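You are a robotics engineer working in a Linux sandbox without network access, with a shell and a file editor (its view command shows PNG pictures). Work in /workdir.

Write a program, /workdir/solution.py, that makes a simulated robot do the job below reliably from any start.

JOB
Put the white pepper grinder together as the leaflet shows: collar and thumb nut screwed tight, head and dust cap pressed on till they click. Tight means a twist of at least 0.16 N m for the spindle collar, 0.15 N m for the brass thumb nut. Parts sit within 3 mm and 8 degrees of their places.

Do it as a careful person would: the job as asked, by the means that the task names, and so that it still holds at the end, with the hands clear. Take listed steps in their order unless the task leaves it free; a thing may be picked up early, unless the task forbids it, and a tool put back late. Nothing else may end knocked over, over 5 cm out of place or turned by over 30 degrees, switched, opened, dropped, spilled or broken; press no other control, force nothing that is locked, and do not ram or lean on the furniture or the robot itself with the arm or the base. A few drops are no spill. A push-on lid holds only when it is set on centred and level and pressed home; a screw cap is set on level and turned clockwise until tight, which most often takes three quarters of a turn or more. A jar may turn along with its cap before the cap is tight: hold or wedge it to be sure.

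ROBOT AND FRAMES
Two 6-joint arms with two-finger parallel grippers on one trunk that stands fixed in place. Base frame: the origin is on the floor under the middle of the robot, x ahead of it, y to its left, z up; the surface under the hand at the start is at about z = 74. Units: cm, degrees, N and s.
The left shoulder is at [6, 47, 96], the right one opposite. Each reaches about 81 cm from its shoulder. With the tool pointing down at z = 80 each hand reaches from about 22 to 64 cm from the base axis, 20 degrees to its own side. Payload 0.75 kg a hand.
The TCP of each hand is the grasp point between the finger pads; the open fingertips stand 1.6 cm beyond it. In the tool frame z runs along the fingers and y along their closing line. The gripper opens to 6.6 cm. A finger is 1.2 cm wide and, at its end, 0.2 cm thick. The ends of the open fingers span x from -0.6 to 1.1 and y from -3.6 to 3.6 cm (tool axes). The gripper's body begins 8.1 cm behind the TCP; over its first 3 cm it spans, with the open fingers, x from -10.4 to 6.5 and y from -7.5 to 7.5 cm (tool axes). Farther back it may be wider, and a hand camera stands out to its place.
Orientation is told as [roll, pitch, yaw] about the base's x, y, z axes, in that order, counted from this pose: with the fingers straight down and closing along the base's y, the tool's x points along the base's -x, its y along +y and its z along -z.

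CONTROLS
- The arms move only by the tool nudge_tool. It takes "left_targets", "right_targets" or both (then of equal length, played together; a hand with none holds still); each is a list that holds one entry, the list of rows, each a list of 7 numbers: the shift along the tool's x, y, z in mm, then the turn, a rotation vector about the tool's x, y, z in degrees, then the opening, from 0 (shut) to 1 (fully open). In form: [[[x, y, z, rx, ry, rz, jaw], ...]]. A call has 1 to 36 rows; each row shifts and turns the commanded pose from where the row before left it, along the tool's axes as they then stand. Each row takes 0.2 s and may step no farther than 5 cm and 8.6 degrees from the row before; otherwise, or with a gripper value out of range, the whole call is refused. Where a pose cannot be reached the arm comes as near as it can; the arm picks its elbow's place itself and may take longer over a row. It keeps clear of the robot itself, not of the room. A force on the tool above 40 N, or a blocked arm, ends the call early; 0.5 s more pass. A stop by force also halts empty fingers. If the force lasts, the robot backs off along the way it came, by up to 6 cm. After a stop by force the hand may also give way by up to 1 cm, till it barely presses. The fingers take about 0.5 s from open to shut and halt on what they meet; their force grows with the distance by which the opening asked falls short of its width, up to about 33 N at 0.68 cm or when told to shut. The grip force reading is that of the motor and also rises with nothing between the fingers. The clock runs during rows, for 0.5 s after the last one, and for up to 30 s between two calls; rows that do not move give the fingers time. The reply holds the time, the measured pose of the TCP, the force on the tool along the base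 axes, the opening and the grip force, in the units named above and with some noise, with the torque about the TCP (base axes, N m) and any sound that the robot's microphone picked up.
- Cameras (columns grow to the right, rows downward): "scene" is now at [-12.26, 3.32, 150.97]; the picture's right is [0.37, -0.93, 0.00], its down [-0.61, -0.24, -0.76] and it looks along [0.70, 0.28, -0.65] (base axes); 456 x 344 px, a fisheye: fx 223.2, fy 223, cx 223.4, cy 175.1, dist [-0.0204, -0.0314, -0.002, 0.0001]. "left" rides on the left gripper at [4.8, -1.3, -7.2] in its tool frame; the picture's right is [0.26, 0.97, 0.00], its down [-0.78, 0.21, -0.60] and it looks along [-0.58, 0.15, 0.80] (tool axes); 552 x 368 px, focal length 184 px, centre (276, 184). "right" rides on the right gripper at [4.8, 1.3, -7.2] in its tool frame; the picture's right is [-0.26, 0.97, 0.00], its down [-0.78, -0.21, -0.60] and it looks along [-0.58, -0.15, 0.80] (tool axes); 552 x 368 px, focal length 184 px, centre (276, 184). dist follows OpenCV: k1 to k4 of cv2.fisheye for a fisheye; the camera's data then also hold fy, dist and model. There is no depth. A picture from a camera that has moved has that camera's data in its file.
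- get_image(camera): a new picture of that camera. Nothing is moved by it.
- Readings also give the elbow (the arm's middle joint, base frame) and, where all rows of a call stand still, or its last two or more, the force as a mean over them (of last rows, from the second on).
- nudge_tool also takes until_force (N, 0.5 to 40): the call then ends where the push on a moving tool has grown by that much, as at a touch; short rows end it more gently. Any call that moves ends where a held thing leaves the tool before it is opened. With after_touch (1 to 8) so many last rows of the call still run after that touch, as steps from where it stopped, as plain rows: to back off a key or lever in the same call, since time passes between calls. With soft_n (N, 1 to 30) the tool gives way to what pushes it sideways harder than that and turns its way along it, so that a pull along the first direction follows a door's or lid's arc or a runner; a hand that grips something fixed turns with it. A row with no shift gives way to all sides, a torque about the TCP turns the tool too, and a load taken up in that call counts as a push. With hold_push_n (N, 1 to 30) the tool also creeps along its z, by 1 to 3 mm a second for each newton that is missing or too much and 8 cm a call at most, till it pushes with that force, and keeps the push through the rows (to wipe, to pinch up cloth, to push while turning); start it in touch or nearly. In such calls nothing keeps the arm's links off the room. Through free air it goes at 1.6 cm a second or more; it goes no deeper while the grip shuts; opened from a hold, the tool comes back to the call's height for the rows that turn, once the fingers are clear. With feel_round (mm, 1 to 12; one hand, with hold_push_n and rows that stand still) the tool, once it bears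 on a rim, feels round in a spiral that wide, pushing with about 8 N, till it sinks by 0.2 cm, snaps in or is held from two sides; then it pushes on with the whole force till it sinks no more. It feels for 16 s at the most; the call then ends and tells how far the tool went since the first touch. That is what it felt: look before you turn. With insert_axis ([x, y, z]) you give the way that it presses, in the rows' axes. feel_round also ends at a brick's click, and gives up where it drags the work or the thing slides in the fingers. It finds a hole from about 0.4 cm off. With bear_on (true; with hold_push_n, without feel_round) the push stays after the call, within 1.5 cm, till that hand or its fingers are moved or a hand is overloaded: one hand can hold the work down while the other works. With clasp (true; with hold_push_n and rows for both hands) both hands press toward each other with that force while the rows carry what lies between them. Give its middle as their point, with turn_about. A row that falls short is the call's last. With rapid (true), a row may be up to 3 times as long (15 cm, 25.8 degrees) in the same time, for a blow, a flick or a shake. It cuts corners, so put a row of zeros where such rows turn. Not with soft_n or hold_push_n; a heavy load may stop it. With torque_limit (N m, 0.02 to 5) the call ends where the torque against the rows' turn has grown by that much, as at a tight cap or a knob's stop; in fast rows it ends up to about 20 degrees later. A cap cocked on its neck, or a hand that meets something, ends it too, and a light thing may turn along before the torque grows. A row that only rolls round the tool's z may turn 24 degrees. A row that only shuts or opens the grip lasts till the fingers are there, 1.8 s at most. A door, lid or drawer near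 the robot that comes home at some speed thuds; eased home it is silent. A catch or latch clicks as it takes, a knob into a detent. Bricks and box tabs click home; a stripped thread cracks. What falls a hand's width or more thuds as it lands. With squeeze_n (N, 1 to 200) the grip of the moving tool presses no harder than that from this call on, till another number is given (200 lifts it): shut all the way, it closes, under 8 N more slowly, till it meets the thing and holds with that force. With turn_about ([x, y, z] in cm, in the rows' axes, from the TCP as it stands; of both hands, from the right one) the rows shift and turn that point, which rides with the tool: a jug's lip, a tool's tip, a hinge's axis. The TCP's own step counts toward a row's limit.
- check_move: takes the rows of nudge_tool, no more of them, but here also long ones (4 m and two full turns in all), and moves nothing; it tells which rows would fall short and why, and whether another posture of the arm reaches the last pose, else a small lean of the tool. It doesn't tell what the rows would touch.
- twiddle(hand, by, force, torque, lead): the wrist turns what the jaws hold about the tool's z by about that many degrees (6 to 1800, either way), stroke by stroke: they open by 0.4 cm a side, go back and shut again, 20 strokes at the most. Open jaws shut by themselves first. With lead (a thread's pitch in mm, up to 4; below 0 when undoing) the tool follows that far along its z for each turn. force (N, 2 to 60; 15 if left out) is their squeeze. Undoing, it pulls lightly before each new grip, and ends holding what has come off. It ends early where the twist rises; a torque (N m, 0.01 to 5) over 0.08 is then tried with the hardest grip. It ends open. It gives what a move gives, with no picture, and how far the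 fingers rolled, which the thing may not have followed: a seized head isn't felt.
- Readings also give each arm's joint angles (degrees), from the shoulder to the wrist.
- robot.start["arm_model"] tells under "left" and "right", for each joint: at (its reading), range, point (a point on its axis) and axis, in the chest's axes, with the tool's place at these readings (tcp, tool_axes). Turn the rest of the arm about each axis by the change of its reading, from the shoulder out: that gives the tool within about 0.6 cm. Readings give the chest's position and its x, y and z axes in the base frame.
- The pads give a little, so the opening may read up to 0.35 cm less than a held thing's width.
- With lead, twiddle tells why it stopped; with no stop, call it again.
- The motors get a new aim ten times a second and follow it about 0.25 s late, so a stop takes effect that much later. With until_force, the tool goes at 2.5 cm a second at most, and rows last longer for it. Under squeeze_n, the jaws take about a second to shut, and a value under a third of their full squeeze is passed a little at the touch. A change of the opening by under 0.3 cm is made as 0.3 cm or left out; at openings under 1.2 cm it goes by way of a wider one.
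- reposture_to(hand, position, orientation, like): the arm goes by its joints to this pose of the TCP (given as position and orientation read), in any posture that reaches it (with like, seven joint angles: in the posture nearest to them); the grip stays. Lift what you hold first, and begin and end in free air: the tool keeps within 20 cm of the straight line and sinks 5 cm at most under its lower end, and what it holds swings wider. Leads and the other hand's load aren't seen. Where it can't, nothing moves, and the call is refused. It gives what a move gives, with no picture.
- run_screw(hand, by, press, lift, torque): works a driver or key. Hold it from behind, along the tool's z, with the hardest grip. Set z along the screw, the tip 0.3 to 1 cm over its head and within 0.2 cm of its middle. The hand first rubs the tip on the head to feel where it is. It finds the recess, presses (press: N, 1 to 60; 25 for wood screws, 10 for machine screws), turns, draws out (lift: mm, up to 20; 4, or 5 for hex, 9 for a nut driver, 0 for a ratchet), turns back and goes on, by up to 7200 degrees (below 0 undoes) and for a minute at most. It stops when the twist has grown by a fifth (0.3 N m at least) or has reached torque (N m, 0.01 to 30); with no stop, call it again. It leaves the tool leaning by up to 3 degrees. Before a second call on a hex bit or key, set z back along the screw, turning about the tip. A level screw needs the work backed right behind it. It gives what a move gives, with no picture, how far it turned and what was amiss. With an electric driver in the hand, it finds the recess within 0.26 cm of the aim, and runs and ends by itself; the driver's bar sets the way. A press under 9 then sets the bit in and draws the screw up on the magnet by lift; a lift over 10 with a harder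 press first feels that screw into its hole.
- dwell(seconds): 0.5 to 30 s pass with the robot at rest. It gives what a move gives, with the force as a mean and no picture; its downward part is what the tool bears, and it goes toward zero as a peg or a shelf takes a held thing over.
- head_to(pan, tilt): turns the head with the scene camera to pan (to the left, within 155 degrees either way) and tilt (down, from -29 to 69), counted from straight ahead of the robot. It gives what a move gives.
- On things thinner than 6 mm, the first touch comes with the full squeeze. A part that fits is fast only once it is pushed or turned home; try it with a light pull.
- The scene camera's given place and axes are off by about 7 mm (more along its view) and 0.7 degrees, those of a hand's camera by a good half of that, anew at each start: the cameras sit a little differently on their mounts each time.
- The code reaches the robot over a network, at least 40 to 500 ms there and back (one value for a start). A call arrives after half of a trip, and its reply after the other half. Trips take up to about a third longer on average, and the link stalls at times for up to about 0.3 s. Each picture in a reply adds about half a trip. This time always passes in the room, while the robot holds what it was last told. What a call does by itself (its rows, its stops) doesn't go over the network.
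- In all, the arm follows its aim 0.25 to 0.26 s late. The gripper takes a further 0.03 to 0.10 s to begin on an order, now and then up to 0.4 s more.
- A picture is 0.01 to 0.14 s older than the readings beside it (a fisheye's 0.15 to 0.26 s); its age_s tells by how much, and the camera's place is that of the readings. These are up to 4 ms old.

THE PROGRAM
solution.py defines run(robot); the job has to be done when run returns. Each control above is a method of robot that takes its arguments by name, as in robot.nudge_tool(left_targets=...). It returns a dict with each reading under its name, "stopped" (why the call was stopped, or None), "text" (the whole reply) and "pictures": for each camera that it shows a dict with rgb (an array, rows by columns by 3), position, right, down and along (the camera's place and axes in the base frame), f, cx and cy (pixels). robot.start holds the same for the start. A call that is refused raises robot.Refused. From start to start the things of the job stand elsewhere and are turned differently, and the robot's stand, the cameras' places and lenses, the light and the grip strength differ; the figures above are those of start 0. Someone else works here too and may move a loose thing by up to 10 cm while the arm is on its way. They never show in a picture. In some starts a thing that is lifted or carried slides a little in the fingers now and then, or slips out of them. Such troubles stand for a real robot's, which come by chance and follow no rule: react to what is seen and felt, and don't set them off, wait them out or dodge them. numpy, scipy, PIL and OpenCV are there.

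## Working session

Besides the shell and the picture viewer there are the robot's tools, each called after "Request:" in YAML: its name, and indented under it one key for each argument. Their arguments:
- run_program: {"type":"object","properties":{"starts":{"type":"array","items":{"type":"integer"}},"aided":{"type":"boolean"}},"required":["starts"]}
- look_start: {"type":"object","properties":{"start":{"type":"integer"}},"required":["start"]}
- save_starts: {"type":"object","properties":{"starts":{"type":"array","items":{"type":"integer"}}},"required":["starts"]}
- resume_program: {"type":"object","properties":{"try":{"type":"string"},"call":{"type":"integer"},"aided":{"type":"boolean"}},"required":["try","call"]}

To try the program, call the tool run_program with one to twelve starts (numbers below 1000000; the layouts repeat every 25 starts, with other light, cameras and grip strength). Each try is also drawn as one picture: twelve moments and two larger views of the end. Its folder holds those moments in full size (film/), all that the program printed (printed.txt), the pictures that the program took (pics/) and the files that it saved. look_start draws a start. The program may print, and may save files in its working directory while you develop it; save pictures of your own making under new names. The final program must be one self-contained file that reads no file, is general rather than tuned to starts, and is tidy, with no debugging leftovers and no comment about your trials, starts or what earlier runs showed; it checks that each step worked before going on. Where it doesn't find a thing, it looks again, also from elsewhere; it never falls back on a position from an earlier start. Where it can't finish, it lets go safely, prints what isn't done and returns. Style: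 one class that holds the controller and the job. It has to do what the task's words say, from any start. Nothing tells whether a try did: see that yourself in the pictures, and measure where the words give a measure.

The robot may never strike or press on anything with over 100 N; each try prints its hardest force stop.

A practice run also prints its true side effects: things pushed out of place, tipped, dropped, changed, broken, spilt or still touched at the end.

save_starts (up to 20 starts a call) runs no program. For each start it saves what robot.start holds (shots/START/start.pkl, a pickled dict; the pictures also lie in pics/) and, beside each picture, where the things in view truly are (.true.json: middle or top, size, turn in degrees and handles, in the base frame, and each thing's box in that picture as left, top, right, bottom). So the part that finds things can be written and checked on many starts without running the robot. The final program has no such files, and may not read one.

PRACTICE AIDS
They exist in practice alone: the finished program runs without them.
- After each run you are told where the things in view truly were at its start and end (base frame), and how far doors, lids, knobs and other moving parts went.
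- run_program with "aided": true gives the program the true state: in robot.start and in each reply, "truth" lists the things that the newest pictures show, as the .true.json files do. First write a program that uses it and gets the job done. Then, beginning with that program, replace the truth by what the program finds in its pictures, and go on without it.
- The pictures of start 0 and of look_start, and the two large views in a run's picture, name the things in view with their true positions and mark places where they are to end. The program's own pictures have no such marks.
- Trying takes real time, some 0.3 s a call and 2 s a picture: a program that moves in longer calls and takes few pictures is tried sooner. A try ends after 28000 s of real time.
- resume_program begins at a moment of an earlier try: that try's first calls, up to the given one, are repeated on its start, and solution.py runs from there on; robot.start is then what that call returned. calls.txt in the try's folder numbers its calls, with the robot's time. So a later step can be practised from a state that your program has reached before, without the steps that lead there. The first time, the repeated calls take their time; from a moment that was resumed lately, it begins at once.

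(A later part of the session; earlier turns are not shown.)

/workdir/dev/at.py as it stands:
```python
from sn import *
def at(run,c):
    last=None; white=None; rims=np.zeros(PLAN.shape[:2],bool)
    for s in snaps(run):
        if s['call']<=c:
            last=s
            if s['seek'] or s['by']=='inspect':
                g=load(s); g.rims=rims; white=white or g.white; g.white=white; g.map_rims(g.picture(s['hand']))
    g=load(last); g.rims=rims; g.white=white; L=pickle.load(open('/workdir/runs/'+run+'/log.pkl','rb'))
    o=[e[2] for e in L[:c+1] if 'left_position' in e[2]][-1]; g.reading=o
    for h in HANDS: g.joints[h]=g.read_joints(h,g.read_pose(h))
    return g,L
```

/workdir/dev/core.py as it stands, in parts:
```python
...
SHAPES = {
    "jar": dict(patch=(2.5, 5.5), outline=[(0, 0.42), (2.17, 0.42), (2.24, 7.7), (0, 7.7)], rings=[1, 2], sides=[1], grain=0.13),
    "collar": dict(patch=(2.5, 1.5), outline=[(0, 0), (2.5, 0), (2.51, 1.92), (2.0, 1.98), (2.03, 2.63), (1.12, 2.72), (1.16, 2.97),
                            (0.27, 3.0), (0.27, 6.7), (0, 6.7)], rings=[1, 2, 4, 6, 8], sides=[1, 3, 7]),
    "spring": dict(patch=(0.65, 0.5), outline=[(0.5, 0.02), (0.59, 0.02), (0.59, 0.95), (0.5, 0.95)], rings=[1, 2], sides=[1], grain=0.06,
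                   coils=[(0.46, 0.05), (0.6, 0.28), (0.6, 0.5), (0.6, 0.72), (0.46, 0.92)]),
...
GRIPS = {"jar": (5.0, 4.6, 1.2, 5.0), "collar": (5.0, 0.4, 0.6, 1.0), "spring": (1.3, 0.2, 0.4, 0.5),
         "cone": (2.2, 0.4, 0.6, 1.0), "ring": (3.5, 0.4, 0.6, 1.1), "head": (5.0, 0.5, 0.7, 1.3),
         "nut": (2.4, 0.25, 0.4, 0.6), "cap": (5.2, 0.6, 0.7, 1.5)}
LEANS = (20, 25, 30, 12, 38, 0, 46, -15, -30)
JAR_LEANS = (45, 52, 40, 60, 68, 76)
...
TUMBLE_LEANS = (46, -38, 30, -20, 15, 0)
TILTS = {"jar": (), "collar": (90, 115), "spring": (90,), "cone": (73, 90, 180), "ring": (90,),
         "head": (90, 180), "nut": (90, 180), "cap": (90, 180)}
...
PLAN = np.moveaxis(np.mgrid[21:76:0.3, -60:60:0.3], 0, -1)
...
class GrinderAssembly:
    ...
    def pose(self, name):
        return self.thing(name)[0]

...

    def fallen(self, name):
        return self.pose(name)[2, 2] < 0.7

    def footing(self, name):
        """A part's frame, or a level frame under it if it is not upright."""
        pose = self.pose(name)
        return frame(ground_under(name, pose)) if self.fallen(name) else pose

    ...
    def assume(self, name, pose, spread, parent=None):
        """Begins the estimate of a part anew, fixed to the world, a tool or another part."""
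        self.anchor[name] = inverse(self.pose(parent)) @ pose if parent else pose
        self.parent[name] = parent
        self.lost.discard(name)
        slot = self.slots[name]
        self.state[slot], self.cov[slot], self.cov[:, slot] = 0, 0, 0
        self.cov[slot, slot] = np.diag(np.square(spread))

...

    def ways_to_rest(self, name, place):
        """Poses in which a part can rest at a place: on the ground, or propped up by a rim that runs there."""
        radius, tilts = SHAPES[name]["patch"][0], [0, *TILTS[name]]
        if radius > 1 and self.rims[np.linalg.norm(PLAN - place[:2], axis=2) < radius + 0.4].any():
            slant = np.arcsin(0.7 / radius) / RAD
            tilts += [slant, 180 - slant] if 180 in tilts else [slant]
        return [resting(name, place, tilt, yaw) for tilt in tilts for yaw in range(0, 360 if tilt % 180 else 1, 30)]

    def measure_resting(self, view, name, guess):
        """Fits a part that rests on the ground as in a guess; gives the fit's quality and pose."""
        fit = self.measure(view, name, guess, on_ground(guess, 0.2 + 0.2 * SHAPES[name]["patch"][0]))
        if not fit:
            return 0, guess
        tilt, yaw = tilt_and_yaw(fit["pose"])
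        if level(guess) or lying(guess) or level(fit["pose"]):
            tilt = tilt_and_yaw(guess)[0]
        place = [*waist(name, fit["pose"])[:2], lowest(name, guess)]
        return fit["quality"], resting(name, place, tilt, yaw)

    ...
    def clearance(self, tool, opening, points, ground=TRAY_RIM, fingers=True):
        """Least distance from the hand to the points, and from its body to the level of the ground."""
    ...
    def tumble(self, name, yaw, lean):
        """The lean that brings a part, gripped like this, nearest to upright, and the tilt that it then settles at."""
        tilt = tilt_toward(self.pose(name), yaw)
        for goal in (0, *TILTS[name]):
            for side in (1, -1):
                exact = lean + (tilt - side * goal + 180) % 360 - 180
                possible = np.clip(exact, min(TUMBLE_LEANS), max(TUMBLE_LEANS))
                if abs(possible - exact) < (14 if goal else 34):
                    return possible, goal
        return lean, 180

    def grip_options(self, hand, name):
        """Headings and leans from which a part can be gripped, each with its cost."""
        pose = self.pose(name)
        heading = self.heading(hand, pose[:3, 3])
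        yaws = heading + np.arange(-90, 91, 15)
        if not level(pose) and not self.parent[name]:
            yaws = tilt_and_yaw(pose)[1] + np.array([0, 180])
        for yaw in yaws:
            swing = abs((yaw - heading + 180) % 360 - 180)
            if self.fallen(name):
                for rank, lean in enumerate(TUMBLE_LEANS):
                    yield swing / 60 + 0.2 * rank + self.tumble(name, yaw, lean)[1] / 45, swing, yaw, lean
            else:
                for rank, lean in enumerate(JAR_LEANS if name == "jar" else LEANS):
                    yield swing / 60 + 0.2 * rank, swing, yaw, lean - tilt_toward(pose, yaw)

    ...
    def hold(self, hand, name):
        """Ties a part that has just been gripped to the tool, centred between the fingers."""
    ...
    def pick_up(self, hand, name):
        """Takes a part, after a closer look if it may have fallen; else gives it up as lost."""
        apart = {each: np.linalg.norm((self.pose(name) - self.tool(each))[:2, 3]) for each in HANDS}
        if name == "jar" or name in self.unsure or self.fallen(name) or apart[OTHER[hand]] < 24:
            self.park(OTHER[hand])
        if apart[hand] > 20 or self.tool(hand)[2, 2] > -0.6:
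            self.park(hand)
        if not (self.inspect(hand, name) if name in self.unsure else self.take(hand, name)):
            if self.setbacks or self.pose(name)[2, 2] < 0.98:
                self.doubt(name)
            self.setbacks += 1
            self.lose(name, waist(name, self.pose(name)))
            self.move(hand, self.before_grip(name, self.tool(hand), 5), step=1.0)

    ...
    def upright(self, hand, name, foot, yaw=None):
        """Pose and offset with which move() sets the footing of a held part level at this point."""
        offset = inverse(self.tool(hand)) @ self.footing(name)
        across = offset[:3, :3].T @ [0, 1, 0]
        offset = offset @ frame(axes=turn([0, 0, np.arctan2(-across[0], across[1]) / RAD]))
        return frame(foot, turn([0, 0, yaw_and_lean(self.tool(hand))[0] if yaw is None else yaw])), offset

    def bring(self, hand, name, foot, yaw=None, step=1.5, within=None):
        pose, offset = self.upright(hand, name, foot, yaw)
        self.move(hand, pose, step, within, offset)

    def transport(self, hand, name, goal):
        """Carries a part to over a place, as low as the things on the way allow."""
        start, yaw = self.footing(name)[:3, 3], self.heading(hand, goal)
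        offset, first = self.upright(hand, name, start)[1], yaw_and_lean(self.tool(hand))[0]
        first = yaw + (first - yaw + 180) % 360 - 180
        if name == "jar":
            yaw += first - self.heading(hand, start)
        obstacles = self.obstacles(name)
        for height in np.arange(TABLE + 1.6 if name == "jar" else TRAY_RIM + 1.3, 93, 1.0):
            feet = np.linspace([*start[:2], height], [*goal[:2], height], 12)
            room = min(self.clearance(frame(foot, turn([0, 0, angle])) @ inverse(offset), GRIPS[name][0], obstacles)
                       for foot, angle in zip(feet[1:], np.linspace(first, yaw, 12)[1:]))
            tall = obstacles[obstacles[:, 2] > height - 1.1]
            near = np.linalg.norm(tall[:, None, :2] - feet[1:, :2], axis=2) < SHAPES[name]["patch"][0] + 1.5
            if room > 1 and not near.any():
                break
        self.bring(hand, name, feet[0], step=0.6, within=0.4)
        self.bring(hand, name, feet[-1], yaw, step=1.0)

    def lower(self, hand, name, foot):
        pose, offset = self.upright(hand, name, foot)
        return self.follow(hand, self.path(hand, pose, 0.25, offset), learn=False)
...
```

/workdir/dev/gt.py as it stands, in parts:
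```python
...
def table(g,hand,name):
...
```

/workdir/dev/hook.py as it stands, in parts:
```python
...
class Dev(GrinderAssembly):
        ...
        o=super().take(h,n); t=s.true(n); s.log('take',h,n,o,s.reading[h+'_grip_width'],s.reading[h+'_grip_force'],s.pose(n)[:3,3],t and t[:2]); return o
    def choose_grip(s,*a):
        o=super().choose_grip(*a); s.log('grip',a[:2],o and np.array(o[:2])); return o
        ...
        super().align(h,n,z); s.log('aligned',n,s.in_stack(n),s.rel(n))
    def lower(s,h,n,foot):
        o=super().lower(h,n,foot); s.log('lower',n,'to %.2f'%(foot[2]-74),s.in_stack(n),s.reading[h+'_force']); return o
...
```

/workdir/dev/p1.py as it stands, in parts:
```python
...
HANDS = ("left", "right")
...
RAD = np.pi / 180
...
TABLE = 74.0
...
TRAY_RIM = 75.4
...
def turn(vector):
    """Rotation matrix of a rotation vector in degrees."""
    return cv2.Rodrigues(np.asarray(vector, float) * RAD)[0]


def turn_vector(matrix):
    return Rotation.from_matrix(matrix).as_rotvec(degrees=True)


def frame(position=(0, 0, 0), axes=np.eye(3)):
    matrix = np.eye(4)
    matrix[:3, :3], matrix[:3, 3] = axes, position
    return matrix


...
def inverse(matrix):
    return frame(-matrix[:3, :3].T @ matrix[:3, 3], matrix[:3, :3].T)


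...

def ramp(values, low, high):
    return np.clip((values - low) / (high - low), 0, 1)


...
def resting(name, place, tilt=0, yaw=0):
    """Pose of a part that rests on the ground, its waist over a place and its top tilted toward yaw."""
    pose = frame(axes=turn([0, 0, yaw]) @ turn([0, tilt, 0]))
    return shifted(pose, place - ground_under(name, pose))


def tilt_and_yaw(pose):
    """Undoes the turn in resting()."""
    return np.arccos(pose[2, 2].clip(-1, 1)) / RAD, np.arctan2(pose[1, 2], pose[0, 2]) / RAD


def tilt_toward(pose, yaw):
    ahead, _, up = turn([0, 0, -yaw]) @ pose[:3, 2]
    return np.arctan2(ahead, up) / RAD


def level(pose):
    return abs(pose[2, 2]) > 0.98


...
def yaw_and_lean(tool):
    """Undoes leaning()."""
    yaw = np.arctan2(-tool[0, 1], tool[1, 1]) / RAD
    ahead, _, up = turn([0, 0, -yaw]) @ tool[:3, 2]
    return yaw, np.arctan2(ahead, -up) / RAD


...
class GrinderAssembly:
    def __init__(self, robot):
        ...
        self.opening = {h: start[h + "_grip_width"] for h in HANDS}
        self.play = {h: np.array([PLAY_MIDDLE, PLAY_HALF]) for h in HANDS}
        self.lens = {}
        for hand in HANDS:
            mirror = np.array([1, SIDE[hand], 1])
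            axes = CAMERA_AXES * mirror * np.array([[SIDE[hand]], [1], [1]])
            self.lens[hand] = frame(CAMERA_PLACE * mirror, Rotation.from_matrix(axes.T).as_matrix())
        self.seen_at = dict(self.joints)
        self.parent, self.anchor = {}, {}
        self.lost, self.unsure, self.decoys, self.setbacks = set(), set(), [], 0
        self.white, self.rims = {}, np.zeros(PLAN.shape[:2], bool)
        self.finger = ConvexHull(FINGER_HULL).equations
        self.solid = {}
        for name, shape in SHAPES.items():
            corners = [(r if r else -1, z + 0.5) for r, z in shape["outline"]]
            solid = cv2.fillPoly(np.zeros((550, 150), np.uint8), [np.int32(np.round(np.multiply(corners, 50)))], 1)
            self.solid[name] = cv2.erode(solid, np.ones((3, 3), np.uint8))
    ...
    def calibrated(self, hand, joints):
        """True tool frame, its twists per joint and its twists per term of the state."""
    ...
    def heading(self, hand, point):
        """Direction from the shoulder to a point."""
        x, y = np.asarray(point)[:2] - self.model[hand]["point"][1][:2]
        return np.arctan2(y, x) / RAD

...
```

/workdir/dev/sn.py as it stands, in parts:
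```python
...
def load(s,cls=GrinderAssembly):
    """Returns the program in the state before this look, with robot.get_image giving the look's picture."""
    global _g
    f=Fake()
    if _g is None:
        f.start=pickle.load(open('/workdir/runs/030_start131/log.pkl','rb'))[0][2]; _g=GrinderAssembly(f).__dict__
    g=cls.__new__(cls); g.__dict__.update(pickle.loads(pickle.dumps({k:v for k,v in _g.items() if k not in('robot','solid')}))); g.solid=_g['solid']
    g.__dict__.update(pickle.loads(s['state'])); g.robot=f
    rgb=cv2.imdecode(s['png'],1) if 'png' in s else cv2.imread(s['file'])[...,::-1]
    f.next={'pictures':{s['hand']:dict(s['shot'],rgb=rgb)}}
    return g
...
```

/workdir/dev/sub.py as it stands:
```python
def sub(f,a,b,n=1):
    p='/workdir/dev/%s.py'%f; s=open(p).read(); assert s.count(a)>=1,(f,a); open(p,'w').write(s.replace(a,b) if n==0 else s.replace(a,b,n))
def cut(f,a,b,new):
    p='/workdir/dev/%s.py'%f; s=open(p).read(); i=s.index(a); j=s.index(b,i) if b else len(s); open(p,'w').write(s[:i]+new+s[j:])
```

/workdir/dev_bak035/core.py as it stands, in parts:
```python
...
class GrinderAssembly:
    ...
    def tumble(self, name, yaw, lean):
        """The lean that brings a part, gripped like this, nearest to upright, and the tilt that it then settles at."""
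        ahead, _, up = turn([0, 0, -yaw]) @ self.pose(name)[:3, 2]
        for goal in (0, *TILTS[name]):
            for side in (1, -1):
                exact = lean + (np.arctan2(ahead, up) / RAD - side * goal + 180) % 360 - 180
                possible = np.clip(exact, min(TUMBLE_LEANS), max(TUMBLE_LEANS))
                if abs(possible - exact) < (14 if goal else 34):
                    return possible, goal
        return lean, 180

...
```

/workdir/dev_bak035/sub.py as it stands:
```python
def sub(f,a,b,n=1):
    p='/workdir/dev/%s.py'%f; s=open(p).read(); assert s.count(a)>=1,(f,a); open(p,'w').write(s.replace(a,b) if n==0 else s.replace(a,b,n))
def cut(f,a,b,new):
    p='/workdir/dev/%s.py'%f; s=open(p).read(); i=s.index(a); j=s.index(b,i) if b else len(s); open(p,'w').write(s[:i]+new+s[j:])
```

Request:
run_program:
  starts: [231,232,233,234,235,236]
  aided: true

```text
start 231: the program ran to its end; ended at 1563 s after 428 calls; force stops 0; side effects: none; picture: runs/037_start231/film.png
truly, at the start (base frame, cm): white pepper jar middle [49.6, 8.9, 78.8], turned -19.0 degrees; coil spring middle [52.2, 36.1, 74.9], turned 85.0 degrees; cone burr middle [60.1, 35.5, 75.2], turned 85.0 degrees; ring burr middle [59.4, 27.0, 75.5], turned 85.0 degrees; spindle collar middle [51.5, 27.7, 77.7], turned 85.0 degrees; grinder head middle [51.8, -13.6, 76.2], turned 95.0 degrees; brass thumb nut middle [56.5, -21.7, 75.1], turned 95.0 degrees; dust cap middle [60.2, -12.8, 75.9], turned 95.0 degrees; teal tray middle [55.8, 31.3, 74.7], turned -95.0 degrees; purple tray middle [56.1, -17.2, 74.7], turned -85.0 degrees
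truly, at the end (base frame, cm): white pepper jar middle [33.7, -0.4, 78.8], turned -41.0 degrees; spindle collar middle [51.5, 27.7, 77.7], turned 85.0 degrees; grinder head middle [51.8, -13.6, 76.2], turned 95.0 degrees; brass thumb nut middle [54.0, -7.5, 76.1], turned 123.0 degrees; dust cap middle [60.2, -12.8, 75.9], turned 95.0 degrees; purple tray middle [56.1, -17.2, 74.7], turned -85.0 degrees; teal tray middle [55.8, 31.3, 74.7], turned -95.0 degrees; leaflet middle [80.8, -1.5, 87.3], turned -93.0 degrees
the nut cannot be picked up
  at c126
the nut cannot be picked up
  at c194
the nut cannot be picked up
  at c262
the nut cannot be picked up
  at c330
the job has taken too long
  at c397
nut rest z75.4 t0 estTrue t32 FAILED 63 341
nut failed AssertionError() 404
nut failed Trouble('the job has taken too long') 408
cap failed Trouble('the job has taken too long') 412
collar failed Trouble('the job has taken too long') 416
cone failed Trouble('the job has taken too long') 420
nut failed Trouble('the job has taken too long') 424

start 232: the program ran to its end; ended at 1501 s after 496 calls; force stops 0; side effects: none; picture: runs/037_start232/film.png
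truly, at the start (base frame, cm): white pepper jar middle [55.7, 3.5, 78.8], turned 169.0 degrees; cone burr middle [61.4, 27.6, 75.2], turned 76.0 degrees; ring burr middle [59.3, 19.4, 75.5], turned 76.0 degrees; spindle collar middle [51.5, 21.3, 77.7], turned 76.0 degrees; grinder head middle [50.3, -22.7, 76.2], turned 91.0 degrees; brass thumb nut middle [54.4, -31.2, 75.1], turned 91.0 degrees; dust cap middle [58.8, -22.6, 75.9], turned 91.0 degrees; purple tray middle [54.3, -26.7, 74.7], turned -89.0 degrees
truly, at the end (base frame, cm): white pepper jar middle [34.0, -0.7, 78.8], turned 151.0 degrees; cone burr middle [61.4, 27.6, 75.2], turned 76.0 degrees; ring burr middle [59.1, 19.3, 75.5], turned -5.0 degrees; spindle collar middle [51.5, 21.3, 77.7], turned 76.0 degrees; grinder head middle [50.3, -22.7, 76.2], turned 141.0 degrees; brass thumb nut middle [54.4, -30.8, 75.1], turned 42.0 degrees; dust cap middle [58.6, -22.6, 75.9], turned 142.0 degrees; purple tray middle [54.3, -26.7, 74.7], turned -89.0 degrees; teal tray middle [56.4, 24.2, 74.7], turned -104.0 degrees; leaflet middle [81.3, -6.0, 87.3], turned -88.0 degrees
nut failed Trouble('the nut has slipped out of the hand') 55
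nut rest z75.4 t0 estTrue t30 ok 91 95
cap rest z74.1 t20 estTrue t19 ok 214 17
head rest z73.7 t22 estTrue t22 ok 255 18
ring rest z73.4 t90 estTrue t90 ok 298 47
the nut has slipped out of the hand
  at c409
nut rest z75.4 t0 estTrue t8 ok 367 122

start 233: the program ran to its end; ended at 1542 s after 547 calls; force stops 0; side effects: none; picture: runs/037_start233/film.png
truly, at the start (base frame, cm): white pepper jar middle [57.3, -2.9, 78.8], turned -79.0 degrees; coil spring middle [52.8, 35.3, 74.9], turned 76.0 degrees; cone burr middle [60.5, 33.4, 75.2], turned 76.0 degrees; ring burr middle [58.5, 25.1, 75.5], turned 76.0 degrees; spindle collar middle [50.7, 27.0, 77.7], turned 76.0 degrees; grinder head middle [50.6, -17.0, 76.2], turned 93.0 degrees; brass thumb nut middle [55.0, -25.3, 75.1], turned 93.0 degrees; dust cap middle [59.1, -16.5, 75.9], turned 93.0 degrees; purple tray middle [54.8, -20.8, 74.7], turned -87.0 degrees; teal tray middle [55.6, 30.0, 74.7], turned -104.0 degrees
truly, at the end (base frame, cm): white pepper jar middle [33.1, 0.7, 78.8], turned -60.0 degrees; coil spring middle [52.0, 20.6, 75.9], turned 60.0 degrees; cone burr middle [60.5, 33.4, 75.2], turned 76.0 degrees; ring burr middle [58.5, 25.1, 75.5], turned 76.0 degrees; spindle collar middle [50.7, 27.0, 77.7], turned 76.0 degrees; grinder head middle [50.6, -16.9, 76.2], turned 120.0 degrees; brass thumb nut middle [54.8, -25.3, 75.1], turned -45.0 degrees; dust cap middle [59.1, -16.5, 75.9], turned 93.0 degrees; purple tray middle [54.8, -20.8, 74.7], turned -87.0 degrees; teal tray middle [55.6, 30.0, 74.7], turned -104.0 degrees; leaflet middle [81.7, 4.5, 87.3], turned -93.0 degrees
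nut rest z74.4 t180 estTrue t179 ok 63 103
nut rest z73.5 t90 estTrue t88 ok 187 50
head rest z74.0 t24 estTrue t25 ok 260 21
the spring cannot be picked up
  at c381
the spring cannot be picked up
  at c453
the job has taken too long
  at c528
the job has taken too long
  at c534
the job has taken too long
  at c538
spring rest z75.4 t0 estTrue t0 FAILED 309 233
spring failed AssertionError() 542

start 234: the program ran to its end; ended at 1557 s after 390 calls; force stops 0; side effects: none; picture: runs/037_start234/film.png
truly, at the start (base frame, cm): white pepper jar middle [57.1, -0.7, 78.8], turned -96.0 degrees; cone burr middle [62.0, 36.8, 75.2], turned 65.0 degrees; ring burr middle [58.3, 29.1, 75.5], turned 65.0 degrees; spindle collar middle [51.1, 32.6, 77.7], turned 65.0 degrees; grinder head middle [52.0, -12.9, 76.2], turned 92.0 degrees; brass thumb nut middle [56.4, -21.2, 75.1], turned 92.0 degrees; dust cap middle [60.5, -12.5, 75.9], turned 92.0 degrees; purple tray middle [56.2, -16.7, 74.7], turned -88.0 degrees
truly, at the end (base frame, cm): white pepper jar middle [33.5, 0.3, 78.8], turned -78.0 degrees; spindle collar middle [51.1, 32.6, 77.7], turned 65.0 degrees; grinder head middle [51.9, -13.0, 76.2], turned 128.0 degrees; brass thumb nut middle [58.6, -24.9, 75.5], turned -120.0 degrees; dust cap middle [60.5, -12.5, 75.9], turned 92.0 degrees; purple tray middle [56.2, -16.7, 74.7], turned -88.0 degrees; teal tray middle [56.4, 34.5, 74.7], turned -115.0 degrees; leaflet middle [81.9, 6.2, 87.3], turned -88.0 degrees
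the right hand cannot reach [ 33. -19.  77.]
  at c86
the right hand cannot reach [ 33. -19.  77.]
  at c90
the right hand cannot reach [ 33. -19.  77.]
  at c94
the right hand cannot reach [ 33. -19.  77.]
  at c98
the right hand cannot reach [ 33. -19.  77.]
  at c102
nut rest z73.9 t90 estTrue t87 FAILED 63 42
nut failed AssertionError() 105
the right hand cannot reach [ 33. -19.  77.]
  at c109
nut failed Trouble('the right hand cannot reach [ 33. -19.  77.]') 110
the right hand cannot reach [ 33. -19.  77.]
  at c114
cone rest z74.0 t0 estTrue t0 ok 132 19
cap failed Trouble('the cap cannot be picked up') 212
head rest z74.4 t15 estTrue t16 ok 246 17
the nut cannot be picked up
  at c354
the job has taken too long
  at c367
the job has taken too long
  at c373
the job has taken too long
  at c377
the job has taken too long
  at c382
nut rest z73.9 t90 estTrue t90 FAILED 291 95
nut failed AssertionError() 386

start 235: the program ran to its end; ended at 1520 s after 615 calls; force stops 0; side effects: none; picture: runs/037_start235/film.png
truly, at the start (base frame, cm): white pepper jar middle [61.0, 8.2, 78.8], turned 67.0 degrees; coil spring middle [52.7, 36.4, 74.9], turned 82.0 degrees; cone burr middle [60.6, 35.3, 75.2], turned 82.0 degrees; ring burr middle [59.4, 26.9, 75.5], turned 82.0 degrees; spindle collar middle [51.5, 28.0, 77.7], turned 82.0 degrees; grinder head middle [52.3, -9.6, 76.2], turned 73.0 degrees; brass thumb nut middle [53.7, -18.9, 75.1], turned 73.0 degrees; dust cap middle [60.5, -12.1, 75.9], turned 73.0 degrees; purple tray middle [55.0, -14.6, 74.7], turned -107.0 degrees; teal tray middle [56.0, 31.4, 74.7], turned -98.0 degrees
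truly, at the end (base frame, cm): white pepper jar middle [33.2, -1.1, 78.8], turned 38.0 degrees; coil spring middle [46.1, 32.0, 75.9], turned 75.0 degrees; cone burr middle [60.4, 35.2, 75.2], turned -125.0 degrees; ring burr middle [59.4, 26.9, 75.5], turned 82.0 degrees; spindle collar middle [51.5, 28.0, 77.7], turned 82.0 degrees; grinder head middle [33.1, -19.2, 75.8], turned 151.0 degrees; brass thumb nut middle [52.0, -20.3, 75.1], turned -170.0 degrees; dust cap middle [60.5, -12.1, 75.9], turned 73.0 degrees; purple tray middle [55.0, -14.6, 74.7], turned -107.0 degrees; teal tray middle [56.0, 31.4, 74.7], turned -98.0 degrees; leaflet middle [81.3, 7.9, 87.3], turned -88.0 degrees
the right hand cannot reach [ 33. -19.  77.]
  at c81
the right hand cannot reach [ 33. -19.  77.]
  at c85
the right hand cannot reach [ 33. -19.  77.]
  at c89
nut rest z73.5 t90 estTrue t89 ok 63 59
nut failed Trouble('the nut has slipped out of the hand') 138
head rest z73.7 t29 estTrue t28 ok 162 17
head failed Trouble('the right hand cannot reach [52. -9. 77.]') 180
cone rest z74.4 t180 estTrue t179 ok 215 103
the spring cannot be picked up
  at c420
the spring cannot be picked up
  at c501
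the spring cannot be picked up
  at c584
the job has taken too long
  at c601
the job has taken too long
  at c607
spring rest z75.4 t0 estTrue t0 FAILED 341 270
spring failed AssertionError() 611

start 236: the program ran to its end; ended at 1571 s after 591 calls; force stops 0; side effects: none; picture: runs/037_start236/film.png
truly, at the start (base frame, cm): white pepper jar middle [58.5, 12.7, 78.8], turned 124.0 degrees; cone burr middle [62.4, 35.8, 75.2], turned 68.0 degrees; ring burr middle [59.3, 27.9, 75.5], turned 68.0 degrees; spindle collar middle [51.8, 30.9, 77.7], turned 68.0 degrees; grinder head middle [52.0, -13.4, 76.2], turned 96.0 degrees; brass thumb nut middle [56.9, -21.5, 75.1], turned 96.0 degrees; dust cap middle [60.5, -12.6, 75.9], turned 96.0 degrees; teal tray middle [57.0, 33.1, 74.7], turned -112.0 degrees; purple tray middle [56.4, -17.0, 74.7], turned -84.0 degrees
truly, at the end (base frame, cm): white pepper jar middle [33.5, -0.6, 78.8], turned 97.0 degrees; cone burr middle [62.1, 35.9, 75.2], turned 148.0 degrees; ring burr middle [59.0, 28.3, 75.5], turned 69.0 degrees; spindle collar middle [52.4, 30.9, 77.7], turned -8.0 degrees; grinder head middle [52.0, -13.4, 76.2], turned 96.0 degrees; brass thumb nut middle [30.0, -20.1, 74.7], turned 161.0 degrees; dust cap middle [33.3, -18.7, 76.3], turned 161.0 degrees; purple tray middle [56.4, -16.9, 74.7], turned -84.0 degrees; teal tray middle [56.7, 33.5, 74.7], turned -111.0 degrees; leaflet middle [82.3, 9.7, 87.3], turned -90.0 degrees
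nut rest z74.0 t180 estTrue t179 ok 62 78
nut rest z74.4 t180 estTrue t179 ok 166 108
nut failed Trouble('the nut has slipped out of the hand') 276
cone rest z73.6 t90 estTrue t89 ok 298 53
collar rest z74.3 t17 estTrue t16 ok 373 18
cap rest z73.6 t24 estTrue t23 ok 415 20
cap failed Trouble('the right hand cannot reach [ 60. -12.  80.]') 437
the right hand cannot reach [ 33. -19.  77.]
  at c441
nut failed Trouble('the job has taken too long') 572
```

```bash
cd /workdir && cat > /tmp/t3.py <<'EOF'
from at import *
def solve(self, hand, pose, joints, offset=np.eye(4)):
        low, high = self.model[hand]["range"].T + [[4], [-4]]
        weights = np.array([1, 1, 1, 20, 20, 2]); H=[]
        for it in range(40):
            tool, jacobian, _ = self.calibrated(hand, joints)
            place = tool @ offset
            jacobian[:3] += np.cross(jacobian[3:].T, place[:3, 3]).T
            miss = np.r_[pose[:3, 3] - place[:3, 3], RAD * turn_vector(pose[:3, :3] @ place[:3, :3].T)]
            calm = RAD * np.exp(-(joints[4] / 18) ** 2)
            rows = np.vstack([jacobian * weights[:, None], calm * np.eye(6)[3]])
            miss = np.r_[miss * weights, -calm * joints[3]]
            step = np.linalg.solve(rows.T @ rows + 2e-5 * np.eye(6), rows.T @ miss)
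            largest = np.abs(step).max()
            joints = np.clip(joints + step * 15 / max(15, largest), low, high)
            if largest < 0.01:
                break
        return joints,miss,it
for run,c,n,goal in (('036_start228',82,'nut',[33,-19,77.]),('037_start234',86,'nut',[33,-19,77.]),('037_start235',81,'nut',[33,-19,77.]),('037_start235',180,'head',[52,-9,77.]),('037_start236',437,'cap',[60,-12,80.])):
    g,L=at(run,c); h='right'; print(run,n,g.joints[h],np.round(yaw_and_lean(g.tool(h))),g.tool(h)[:3,3])
    if g.parent[n]!=h:
        # the part was gripped at an earlier call
        cc=max(i for i in range(c+1) if L[i][0]=='get_image'); g2,_=at(run,cc+1); g2.hold(h,n); g.assume(n,g.tool(h)@inverse(g2.tool(h))@g2.pose(n),[0]*6,h)
    goal=np.array(goal); pose,offset=g.upright(h,n,goal,g.heading(h,goal))
    joints=g.joints[h]; here=g.tool(h)@offset; shift,vector=pose[:3,3]-here[:3,3],turn_vector(pose[:3,:3]@here[:3,:3].T)
    last=None
    for share in np.arange(1,25)/24:
        b=frame(here[:3,3]+share*shift,turn(share*vector)@here[:3,:3]); joints,m,it=solve(g,h,b,joints,offset)
        if np.abs(m[:5]).max()>.08 : print('  %.2f'%share,joints,m.round(3),it)
EOF
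PYTHONPATH=$PYTHONPATH:/workdir/dev python /tmp/t3.py
```

```text
036_start228 nut [ 51.36  31.4  106.14 -49.04  32.01  93.24] [-4. 30.] [ 42.18 -15.88  79.25]
  0.54 [ 50.32  22.05 124.18 -63.79  13.4   85.95] [-0.02 -0.02 -0.04  0.05 -0.1   0.03  0.64] 5
  0.58 [ 49.94  21.39 125.3  -64.31  11.72  83.98] [-0.02 -0.02 -0.05  0.07 -0.14  0.01  0.73] 11
037_start234 nut [ 37.81  48.7   71.8  -25.48  75.49 132.69] [-84.  30.] [ 48.61 -24.8   78.85]
  0.83 [ 50.31  18.69 130.85 -73.7   13.31 102.89] [-0.01 -0.03 -0.05  0.07 -0.11  0.18  0.74] 18
  0.88 [ 50.5   18.03 131.85 -75.46  11.6  101.83] [-0.02 -0.04 -0.07  0.11 -0.15  0.25  0.87] 39
  0.92 [ 51.15  17.38 132.15 -69.35  11.05  94.8 ] [ 0.23  0.02 -0.01  0.19 -0.36  0.17  1.2 ] 39
037_start235 nut [ 52.13  36.16  97.84 -46.67  44.18 100.32] [-14.  30.] [ 42.66 -14.72  78.97]
  0.71 [ 49.86  21.56 126.45 -74.42  14.98  93.5 ] [-0.02 -0.02 -0.04  0.07 -0.1   0.08  0.65] 8
  0.75 [ 49.62  20.92 127.51 -75.88  13.76  93.1 ] [-0.03 -0.03 -0.06  0.1  -0.14  0.1   0.74] 12
037_start235 head [42.69 49.26 65.37 -2.92 67.6  59.73] [-16.   1.] [ 45.53 -10.78  78.76]
  0.92 [39.82 66.   30.71 -2.36 85.    5.63] [-0.08 -0.06 -0.33 -0.07  0.09  0.    0.  ] 39
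  0.96 [39.71 66.   27.82 -2.33 86.47  3.18] [-0.41 -0.32 -1.82 -0.39  0.47  0.    0.  ] 39
  1.00 [39.59 66.   24.91 -2.31 87.97  0.74] [-0.69 -0.53 -3.35 -0.7   0.85  0.    0.  ] 39
037_start236 cap [  43.39   28.03  103.03  147.99  -32.74 -121.56] [ 7. 24.] [ 45.43 -18.04  81.93]
  0.83 [  35.44   46.4    67.16  171.    -42.3  -170.58] [-0.13  0.17 -0.01  0.21  0.14 -0.01 -0.01] 39
  0.88 [  35.13   47.68   64.62  171.    -43.44 -171.  ] [-0.27  0.36 -0.03  0.26  0.21  0.03 -0.01] 39
  0.92 [  34.83   49.02   61.97  171.    -44.62 -171.  ] [-0.4   0.55 -0.05  0.25  0.25  0.08 -0.01] 39
  0.96 [  34.53   50.42   59.18  171.    -45.87 -171.  ] [-0.54  0.74 -0.07  0.24  0.29  0.13 -0.01] 39
  1.00 [  34.24   51.9    56.25  171.    -47.2  -171.  ] [-0.67  0.93 -0.09  0.23  0.33  0.19 -0.  ] 39
```

```bash
cd /workdir && cat > /tmp/e9.py <<'EOF'
from sub import sub,cut
import re
cut('p2','''    def fallen(self, name):''','''    def footing(''','')
for f in ('p2','p3','p4'):
    p='/workdir/dev/%s.py'%f; s=open(p).read(); open(p,'w').write(s.replace('self.fallen(name)','self.fallen[name]'))
sub('p1','self.parent, self.anchor = {}, {}','self.parent, self.anchor, self.fallen = {}, {}, {}')
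sub('p2','''        self.lost.discard(name)
''','''        if parent not in HANDS:
            self.fallen[name] = pose[2, 2] < 0.98
        self.lost.discard(name)
''')
sub('p3','self.setbacks or self.pose(name)[2, 2] < 0.98','self.setbacks or self.fallen[name]')
cut('p3','''        if not level(pose) and not self.parent[name]:''','''    def choose_grip''','''        if self.fallen[name] and not level(pose):
            yaws = tilt_and_yaw(pose)[1] + np.array([0, 180])
        leans = TUMBLE_LEANS if self.fallen[name] else JAR_LEANS if name == "jar" else LEANS
        for yaw in yaws:
            swing = abs(wrapped(yaw - heading))
            for rank, lean in enumerate(leans):
                left = self.tumble(name, yaw, lean)[1] if self.fallen[name] else 0
                yield swing / 60 + 0.2 * rank + left / 45, swing, yaw, lean

''')
cut('p1','def tilt_toward','def level','')
sub('p3','''        tilt = tilt_toward(self.pose(name), yaw)
''','''        ahead, _, up = turn([0, 0, -yaw]) @ self.pose(name)[:3, 2]
''')
sub('p3','lean + (tilt - side * goal + 180) % 360 - 180','lean + wrapped(np.arctan2(ahead, up) / RAD - side * goal)')
sub('p1','def ramp(','''def wrapped(angle):
    return (angle + 180) % 360 - 180


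def ramp(''')
cut('p3','''    def transport(''','''    def lower(''','''    def transport(self, hand, name, goal):
        """Lifts a part as high as the things on the way demand, swings the hand in line with the arm, and carries it."""
        start, obstacles = self.footing(name)[:3, 3], self.obstacles(name)
        offset = self.upright(hand, name, start)[1]
        swing = wrapped(yaw_and_lean(self.tool(hand))[0] - self.heading(hand, start))
        kept = swing if name == "jar" else 0
        way = [(start, angle) for angle in np.linspace(swing, kept, int(abs(swing - kept) / 12) + 1)[1:]]
        way += [(place, kept) for place in np.linspace(start, goal, 12)[1:]]
        for height in np.arange(TABLE + 1.6 if name == "jar" else TRAY_RIM + 1.3, 93, 1.0):
            feet = [frame([*place[:2], height], turn([0, 0, self.heading(hand, place) + angle])) for place, angle in way]
            room = min(self.clearance(foot @ inverse(offset), GRIPS[name][0], obstacles) for foot in feet)
            tall = obstacles[obstacles[:, 2] > height - 1.1]
            apart = np.linalg.norm(tall[:, None, :2] - np.array(feet)[:, :2, 3], axis=2)
            if room > 1 and (apart > SHAPES[name]["patch"][0] + 1.5).all():
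                break
        self.bring(hand, name, [*start[:2], height], step=0.6, within=0.4)
        if abs(swing - kept) > 12:
            self.bring(hand, name, [*start[:2], height], self.heading(hand, start))
        self.bring(hand, name, [*goal[:2], height], self.heading(hand, goal) + kept, step=1.0)

''')
cut('p2','''    def ways_to_rest(''','''    def measure_resting(''','''    def ways_to_rest(self, name, place):
        """Poses in which a part can rest at a place: on the ground, and on or against a rim that runs there."""
        radius = SHAPES[name]["patch"][0]
        ways = [(place[2], tilt) for tilt in (0, *TILTS[name])]
        if self.rims[np.linalg.norm(PLAN - place[:2], axis=2) < radius + 0.6].any():
            slant = np.arcsin(min(0.7 / radius, 0.7)) / RAD
            for end in {0, 180} & {0, *TILTS[name]}:
                ways += [(TRAY_RIM, end), (place[2], abs(end - slant))]
        return [resting(name, [*place[:2], height], tilt, yaw)
                for height, tilt in ways for yaw in range(0, 360 if tilt % 180 else 1, 30)]

''')
sub('sn',"g.robot=f\n","g.robot=f\n    for n in g.parent: g.fallen.setdefault(n,g.pose(n)[2,2]<.7)\n")
EOF
PYTHONPATH=$PYTHONPATH:/workdir/dev python /tmp/e9.py; grep -n "fallen(" dev/p*.py dev/hook.py dev/x36.py;  sed -n '/^c29[0-9] /,/^c32[0-9] /p' runs/037_start234/trace.txt | sed 's/merits.*TRUE//' | cut -c1-190 | head -24;  sed -n '/^c36[5-9] /,/^c48[0-9] /p' runs/037_start232/trace.txt | sed 's/merits.*TRUE//' | grep -v "look\|spot\| grip" | cut -c1-190 | head -24; echo;  sed -n '/^c16[5-9] /,/^c27[0-9] /p' runs/037_start236/trace.txt | sed 's/merits.*TRUE//' | grep -v "look\|spot" | uniq -f1 | cut -c1-190 | head -24
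```

```text
c293 spot nut 0.29 [ 57.96 -25.04  76.13] (array([ 58.6, -24.9,  73.9]), 90)
c293 look right v77 head 0.69/1/0.76 nut 0.52/0/0.00
c293 grip ('right', 'nut') None
c293 grip ('left', 'nut') None
c299 inspect right nut True views 3 tilt 91 yaw 151 [ 58.3  -25.09  75.61] clar [0.28 0.29 0.27]  (array([ 58.6, -24.9,  73.9]), 90, -120.0, 77.1)
c299 grip ('right', 'nut') None
c299 grip ('left', 'nut') None
c299 grip ('right', 'nut') None
c299 take right nut False 6.59 0.2 [ 58.82 -25.38  75.62] (array([ 58.6, -24.9,  73.9]), 90)
c302 spot nut 0.27 [ 58.07 -24.86  75.03] (array([ 58.6, -24.9,  73.9]), 90)
c302 look right v79 head 0.68/1/0.74 nut 0.53/0/0.00
c302 grip ('right', 'nut') [-61.89  -0.97]
c308 inspect right nut True views 3 tilt 91 yaw 152 [ 58.36 -25.13  75.61] clar [0.29 0.32 0.28]  (array([ 58.6, -24.9,  73.9]), 90, -120.0, 77.1)
c308 grip ('right', 'nut') None
c308 grip ('left', 'nut') None
c308 grip ('right', 'nut') None
c308 take right nut False 6.59 0.1 [ 58.88 -25.41  75.62] (array([ 58.6, -24.9,  73.9]), 90)
c311 spot nut 0.33 [ 58.01 -25.06  76.14] (array([ 58.6, -24.9,  73.9]), 90)
c311 look right v81 head 0.68/1/0.73 nut 0.52/1/0.00
c311 grip ('right', 'nut') None
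c311 grip ('left', 'nut') None
c317 inspect right nut True views 3 tilt 91 yaw 151 [ 58.3  -25.1   75.61] clar [0.28 0.3  0.27]  (array([ 58.6, -24.9,  73.9]), 90, -120.0, 77.1)
c317 grip ('right', 'nut') None
c317 grip ('left', 'nut') None
c365 DETOUR right run
c376 inspect right nut True views 3 tilt 8 yaw 141 [ 52.36 -37.07  75.47] clar [0.21 0.22 0.15]  (array([ 52.9, -36.7,  75.4]), 0, 170.0, 76.9)
c376 take right nut False 6.59 0.2 [ 52.42 -37.12  74.88] (array([ 52.9, -36.7,  75.4]), 0)
c379 take right nut False 6.59 0.1 [ 52.51 -36.91  74.4 ] (array([ 52.9, -36.7,  75.4]), 0)
c388 inspect right nut True views 3 tilt 28 yaw -169 [ 52.56 -36.93  75.64] clar [0.18 0.29 0.14]  (array([ 52.9, -36.7,  75.4]), 0, 170.0, 76.9)
c388 take right nut False 6.59 0.1 [ 52.83 -36.87  75.11] (array([ 52.9, -36.7,  75.4]), 0)
c397 inspect right nut True views 3 tilt 146 yaw -12 [ 51.86 -37.03  75.92] clar [0.24 0.23 0.16]  (array([ 52.9, -36.7,  75.4]), 0, 170.0, 76.9)
c408 take right nut True 2.33 28.4 [ 51.63 -36.97  76.52] (array([ 52.9, -36.7,  75.4]), 1)
c409 EVENT nudge_tool ['right_targets'] ['stopped in row 6 (right hand): the held thing left the tool; the commanded pose is now the measured one'] [1.1, 0.5, 0.0] [5.2, 1.0, 1.5]
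c409 TROUBLE in fetch ('nut',)
c423 inspect right nut True views 3 tilt 180 yaw 156 [ 51.82 -41.52  74.89] clar [0.49 0.46 0.43]  (array([ 52.9, -41.2,  74. ]), 180, -152.0, 75.5)
c433 take right nut True 2.3 28.8 [ 51.8  -41.59  75.49] (array([ 52.9, -41.2,  74. ]), 180)
c451 inspect right nut True views 3 tilt 91 yaw -134 [ 32.93 -18.89  75.22] clar [0.2  0.24 0.28]  (array([ 33.6, -18.8,  73.5]), 90, 136.0, 76.7)
c461 take right nut True 2.19 29.0 [ 33.26 -18.44  75.18] (array([ 33.7, -18.8,  73.6]), 90)
c480 inspect right nut True views 3 tilt 0 yaw -9 [ 32.92 -18.98  74.6 ] clar [0.51 0.62 0.37]  (array([ 33.8, -18.8,  74. ]), 0, 69.0, 75.5)

c168 grip ('right', 'nut') [33.69 30.  ]
c174 inspect right nut True views 3 tilt 180 yaw 90 [ 50.44 -17.47  75.29] clar [0.31 0.39 0.17]  (array([ 50.5, -17.7,  74.4]), 180, -106.0, 75.9)
c174 grip ('right', 'nut') [33.61 30.  ]
c176 grip ('right', 'nut') [33.64 30.  ]
c186 take right nut True 2.33 32.4 [ 50.46 -17.53  75.91] (array([ 50.7, -17.7,  74.5]), 180)
c199 grip ('right', 'nut') [46.26 20.  ]
c206 inspect right nut True views 3 tilt 180 yaw 14 [ 33.22 -18.52  74.89] clar [0.47 0.42 0.34]  (array([ 33.3, -18.7,  74. ]), 180, -113.0, 75.5)
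c206 grip ('right', 'nut') [46.3 46. ]
c209 grip ('right', 'nut') [46.31 46.  ]
c218 take right nut True 2.16 32.2 [ 33.08 -18.46  75.5 ] (array([ 33.2, -18.6,  74. ]), 180)
c230 grip ('right', 'nut') [45.69 20.  ]
c236 inspect right nut True views 3 tilt 91 yaw -134 [ 33.16 -19.21  75.21] clar [0.15 0.19 0.29]  (array([ 33.1, -19.5,  73.5]), 90, -44.0, 76.7)
c236 grip ('right', 'nut') [46.18 46.  ]
c239 grip ('right', 'nut') [46.17 46.  ]
c246 take right nut True 2.18 31.8 [ 33.46 -18.72  75.2 ] (array([ 33.1, -19.4,  73.6]), 90)
c259 grip ('right', 'nut') [46.29 20.  ]
c265 inspect right nut True views 3 tilt 0 yaw -11 [ 32.7  -19.06  74.6 ] clar [0.51 0.51 0.39]  (array([ 32.8, -19.2,  74. ]), 0, 23.0, 75.5)
c265 grip ('right', 'nut') [46.3 20. ]
c267 grip ('right', 'nut') [46.33 20.  ]
```

```bash
cd /workdir && cat > /tmp/t12.py <<'EOF'
from gt import *
g,L=at('037_start234',299); n='nut'; g.assume(n,resting(n,np.array([58.3,-25.09,74.4]),91,151),[0]*6)
c=PLAN[g.rims]-[58.3,-25.09]; print(np.linalg.norm(c,axis=1).min()); table(g,'right',n)
EOF
PYTHONPATH=$PYTHONPATH:/workdir/dev python /tmp/t12.py | cut -c1-110; for r in runs/03[0-5]_*; do grep -h "inspect [lr][a-z]* nut" $r/trace.txt | head -1 | sed 's/.*TRUE//' | sed "s|^|$r $(grep -c 'DROP nut' $r/trace.txt)|"; done
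```

```text
1.6131026005806357
right [  2.51   0.85 331.    46.    -0.15  -0.21   1.46] False True
right [  2.91   1.25 331.    30.    -0.09  -0.21   4.07] [ 32.  48.  78. -37.  43.  87.] True
right [  4.     2.35 151.   -38.    -0.18  -0.21   1.45] [ 35.  48.  82. -51.  42. -78.] True
right [  4.4    2.75 151.   -20.    -0.18  -0.21   5.8 ] [  29.   49.   73.  -21.   48. -107.] True
right [  5.15   3.85 331.     0.    -0.13  -0.16   6.67] [22. 57. 53.  1. 68. 53.] True
right [  5.21   3.65 331.    15.    -0.09  -0.19   6.29] [ 27.  51.  68. -14.  52.  65.] True
right [  6.04   3.45 331.   -20.    -0.04  -0.32   5.8 ] False False
right [  6.27   3.05 331.   -38.     0.01  -0.4    1.45] False False
right [  6.44   5.15 151.     0.    -0.16  -0.16   6.67] [  23.   56.   55.    1.   67. -127.] True
right [  6.77   4.55 151.    30.    -0.02  -0.28   4.07] False False
right [  6.97   4.15 151.    46.     0.02  -0.35   1.46] False False
right [  7.12   4.95 151.    15.    -0.04  -0.27   6.29] False False
runs/034_start179 0 (array([ 48.6, -22. ,  74.4]), 0, 132.0, 75.9)
runs/034_start186 0 (array([ 54.4, -19.8,  74.4]), 0, 115.0, 75.9)
runs/035_start200 1 (array([ 50.6, -19.9,  74.4]), 0, 128.0, 75.9)
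runs/035_start202 1 (array([ 49.4, -15.9,  74.4]), 0, 72.0, 75.9)
runs/035_start205 1 (array([ 56.6, -29.1,  74.4]), 0, 107.0, 75.9)
runs/035_start206 1 (array([ 48.3, -15.4,  74.4]), 0, 124.0, 75.9)
runs/035_start211 1 (array([ 42.7, -16.2,  73.5]), 90, -61.0, 76.7)
```

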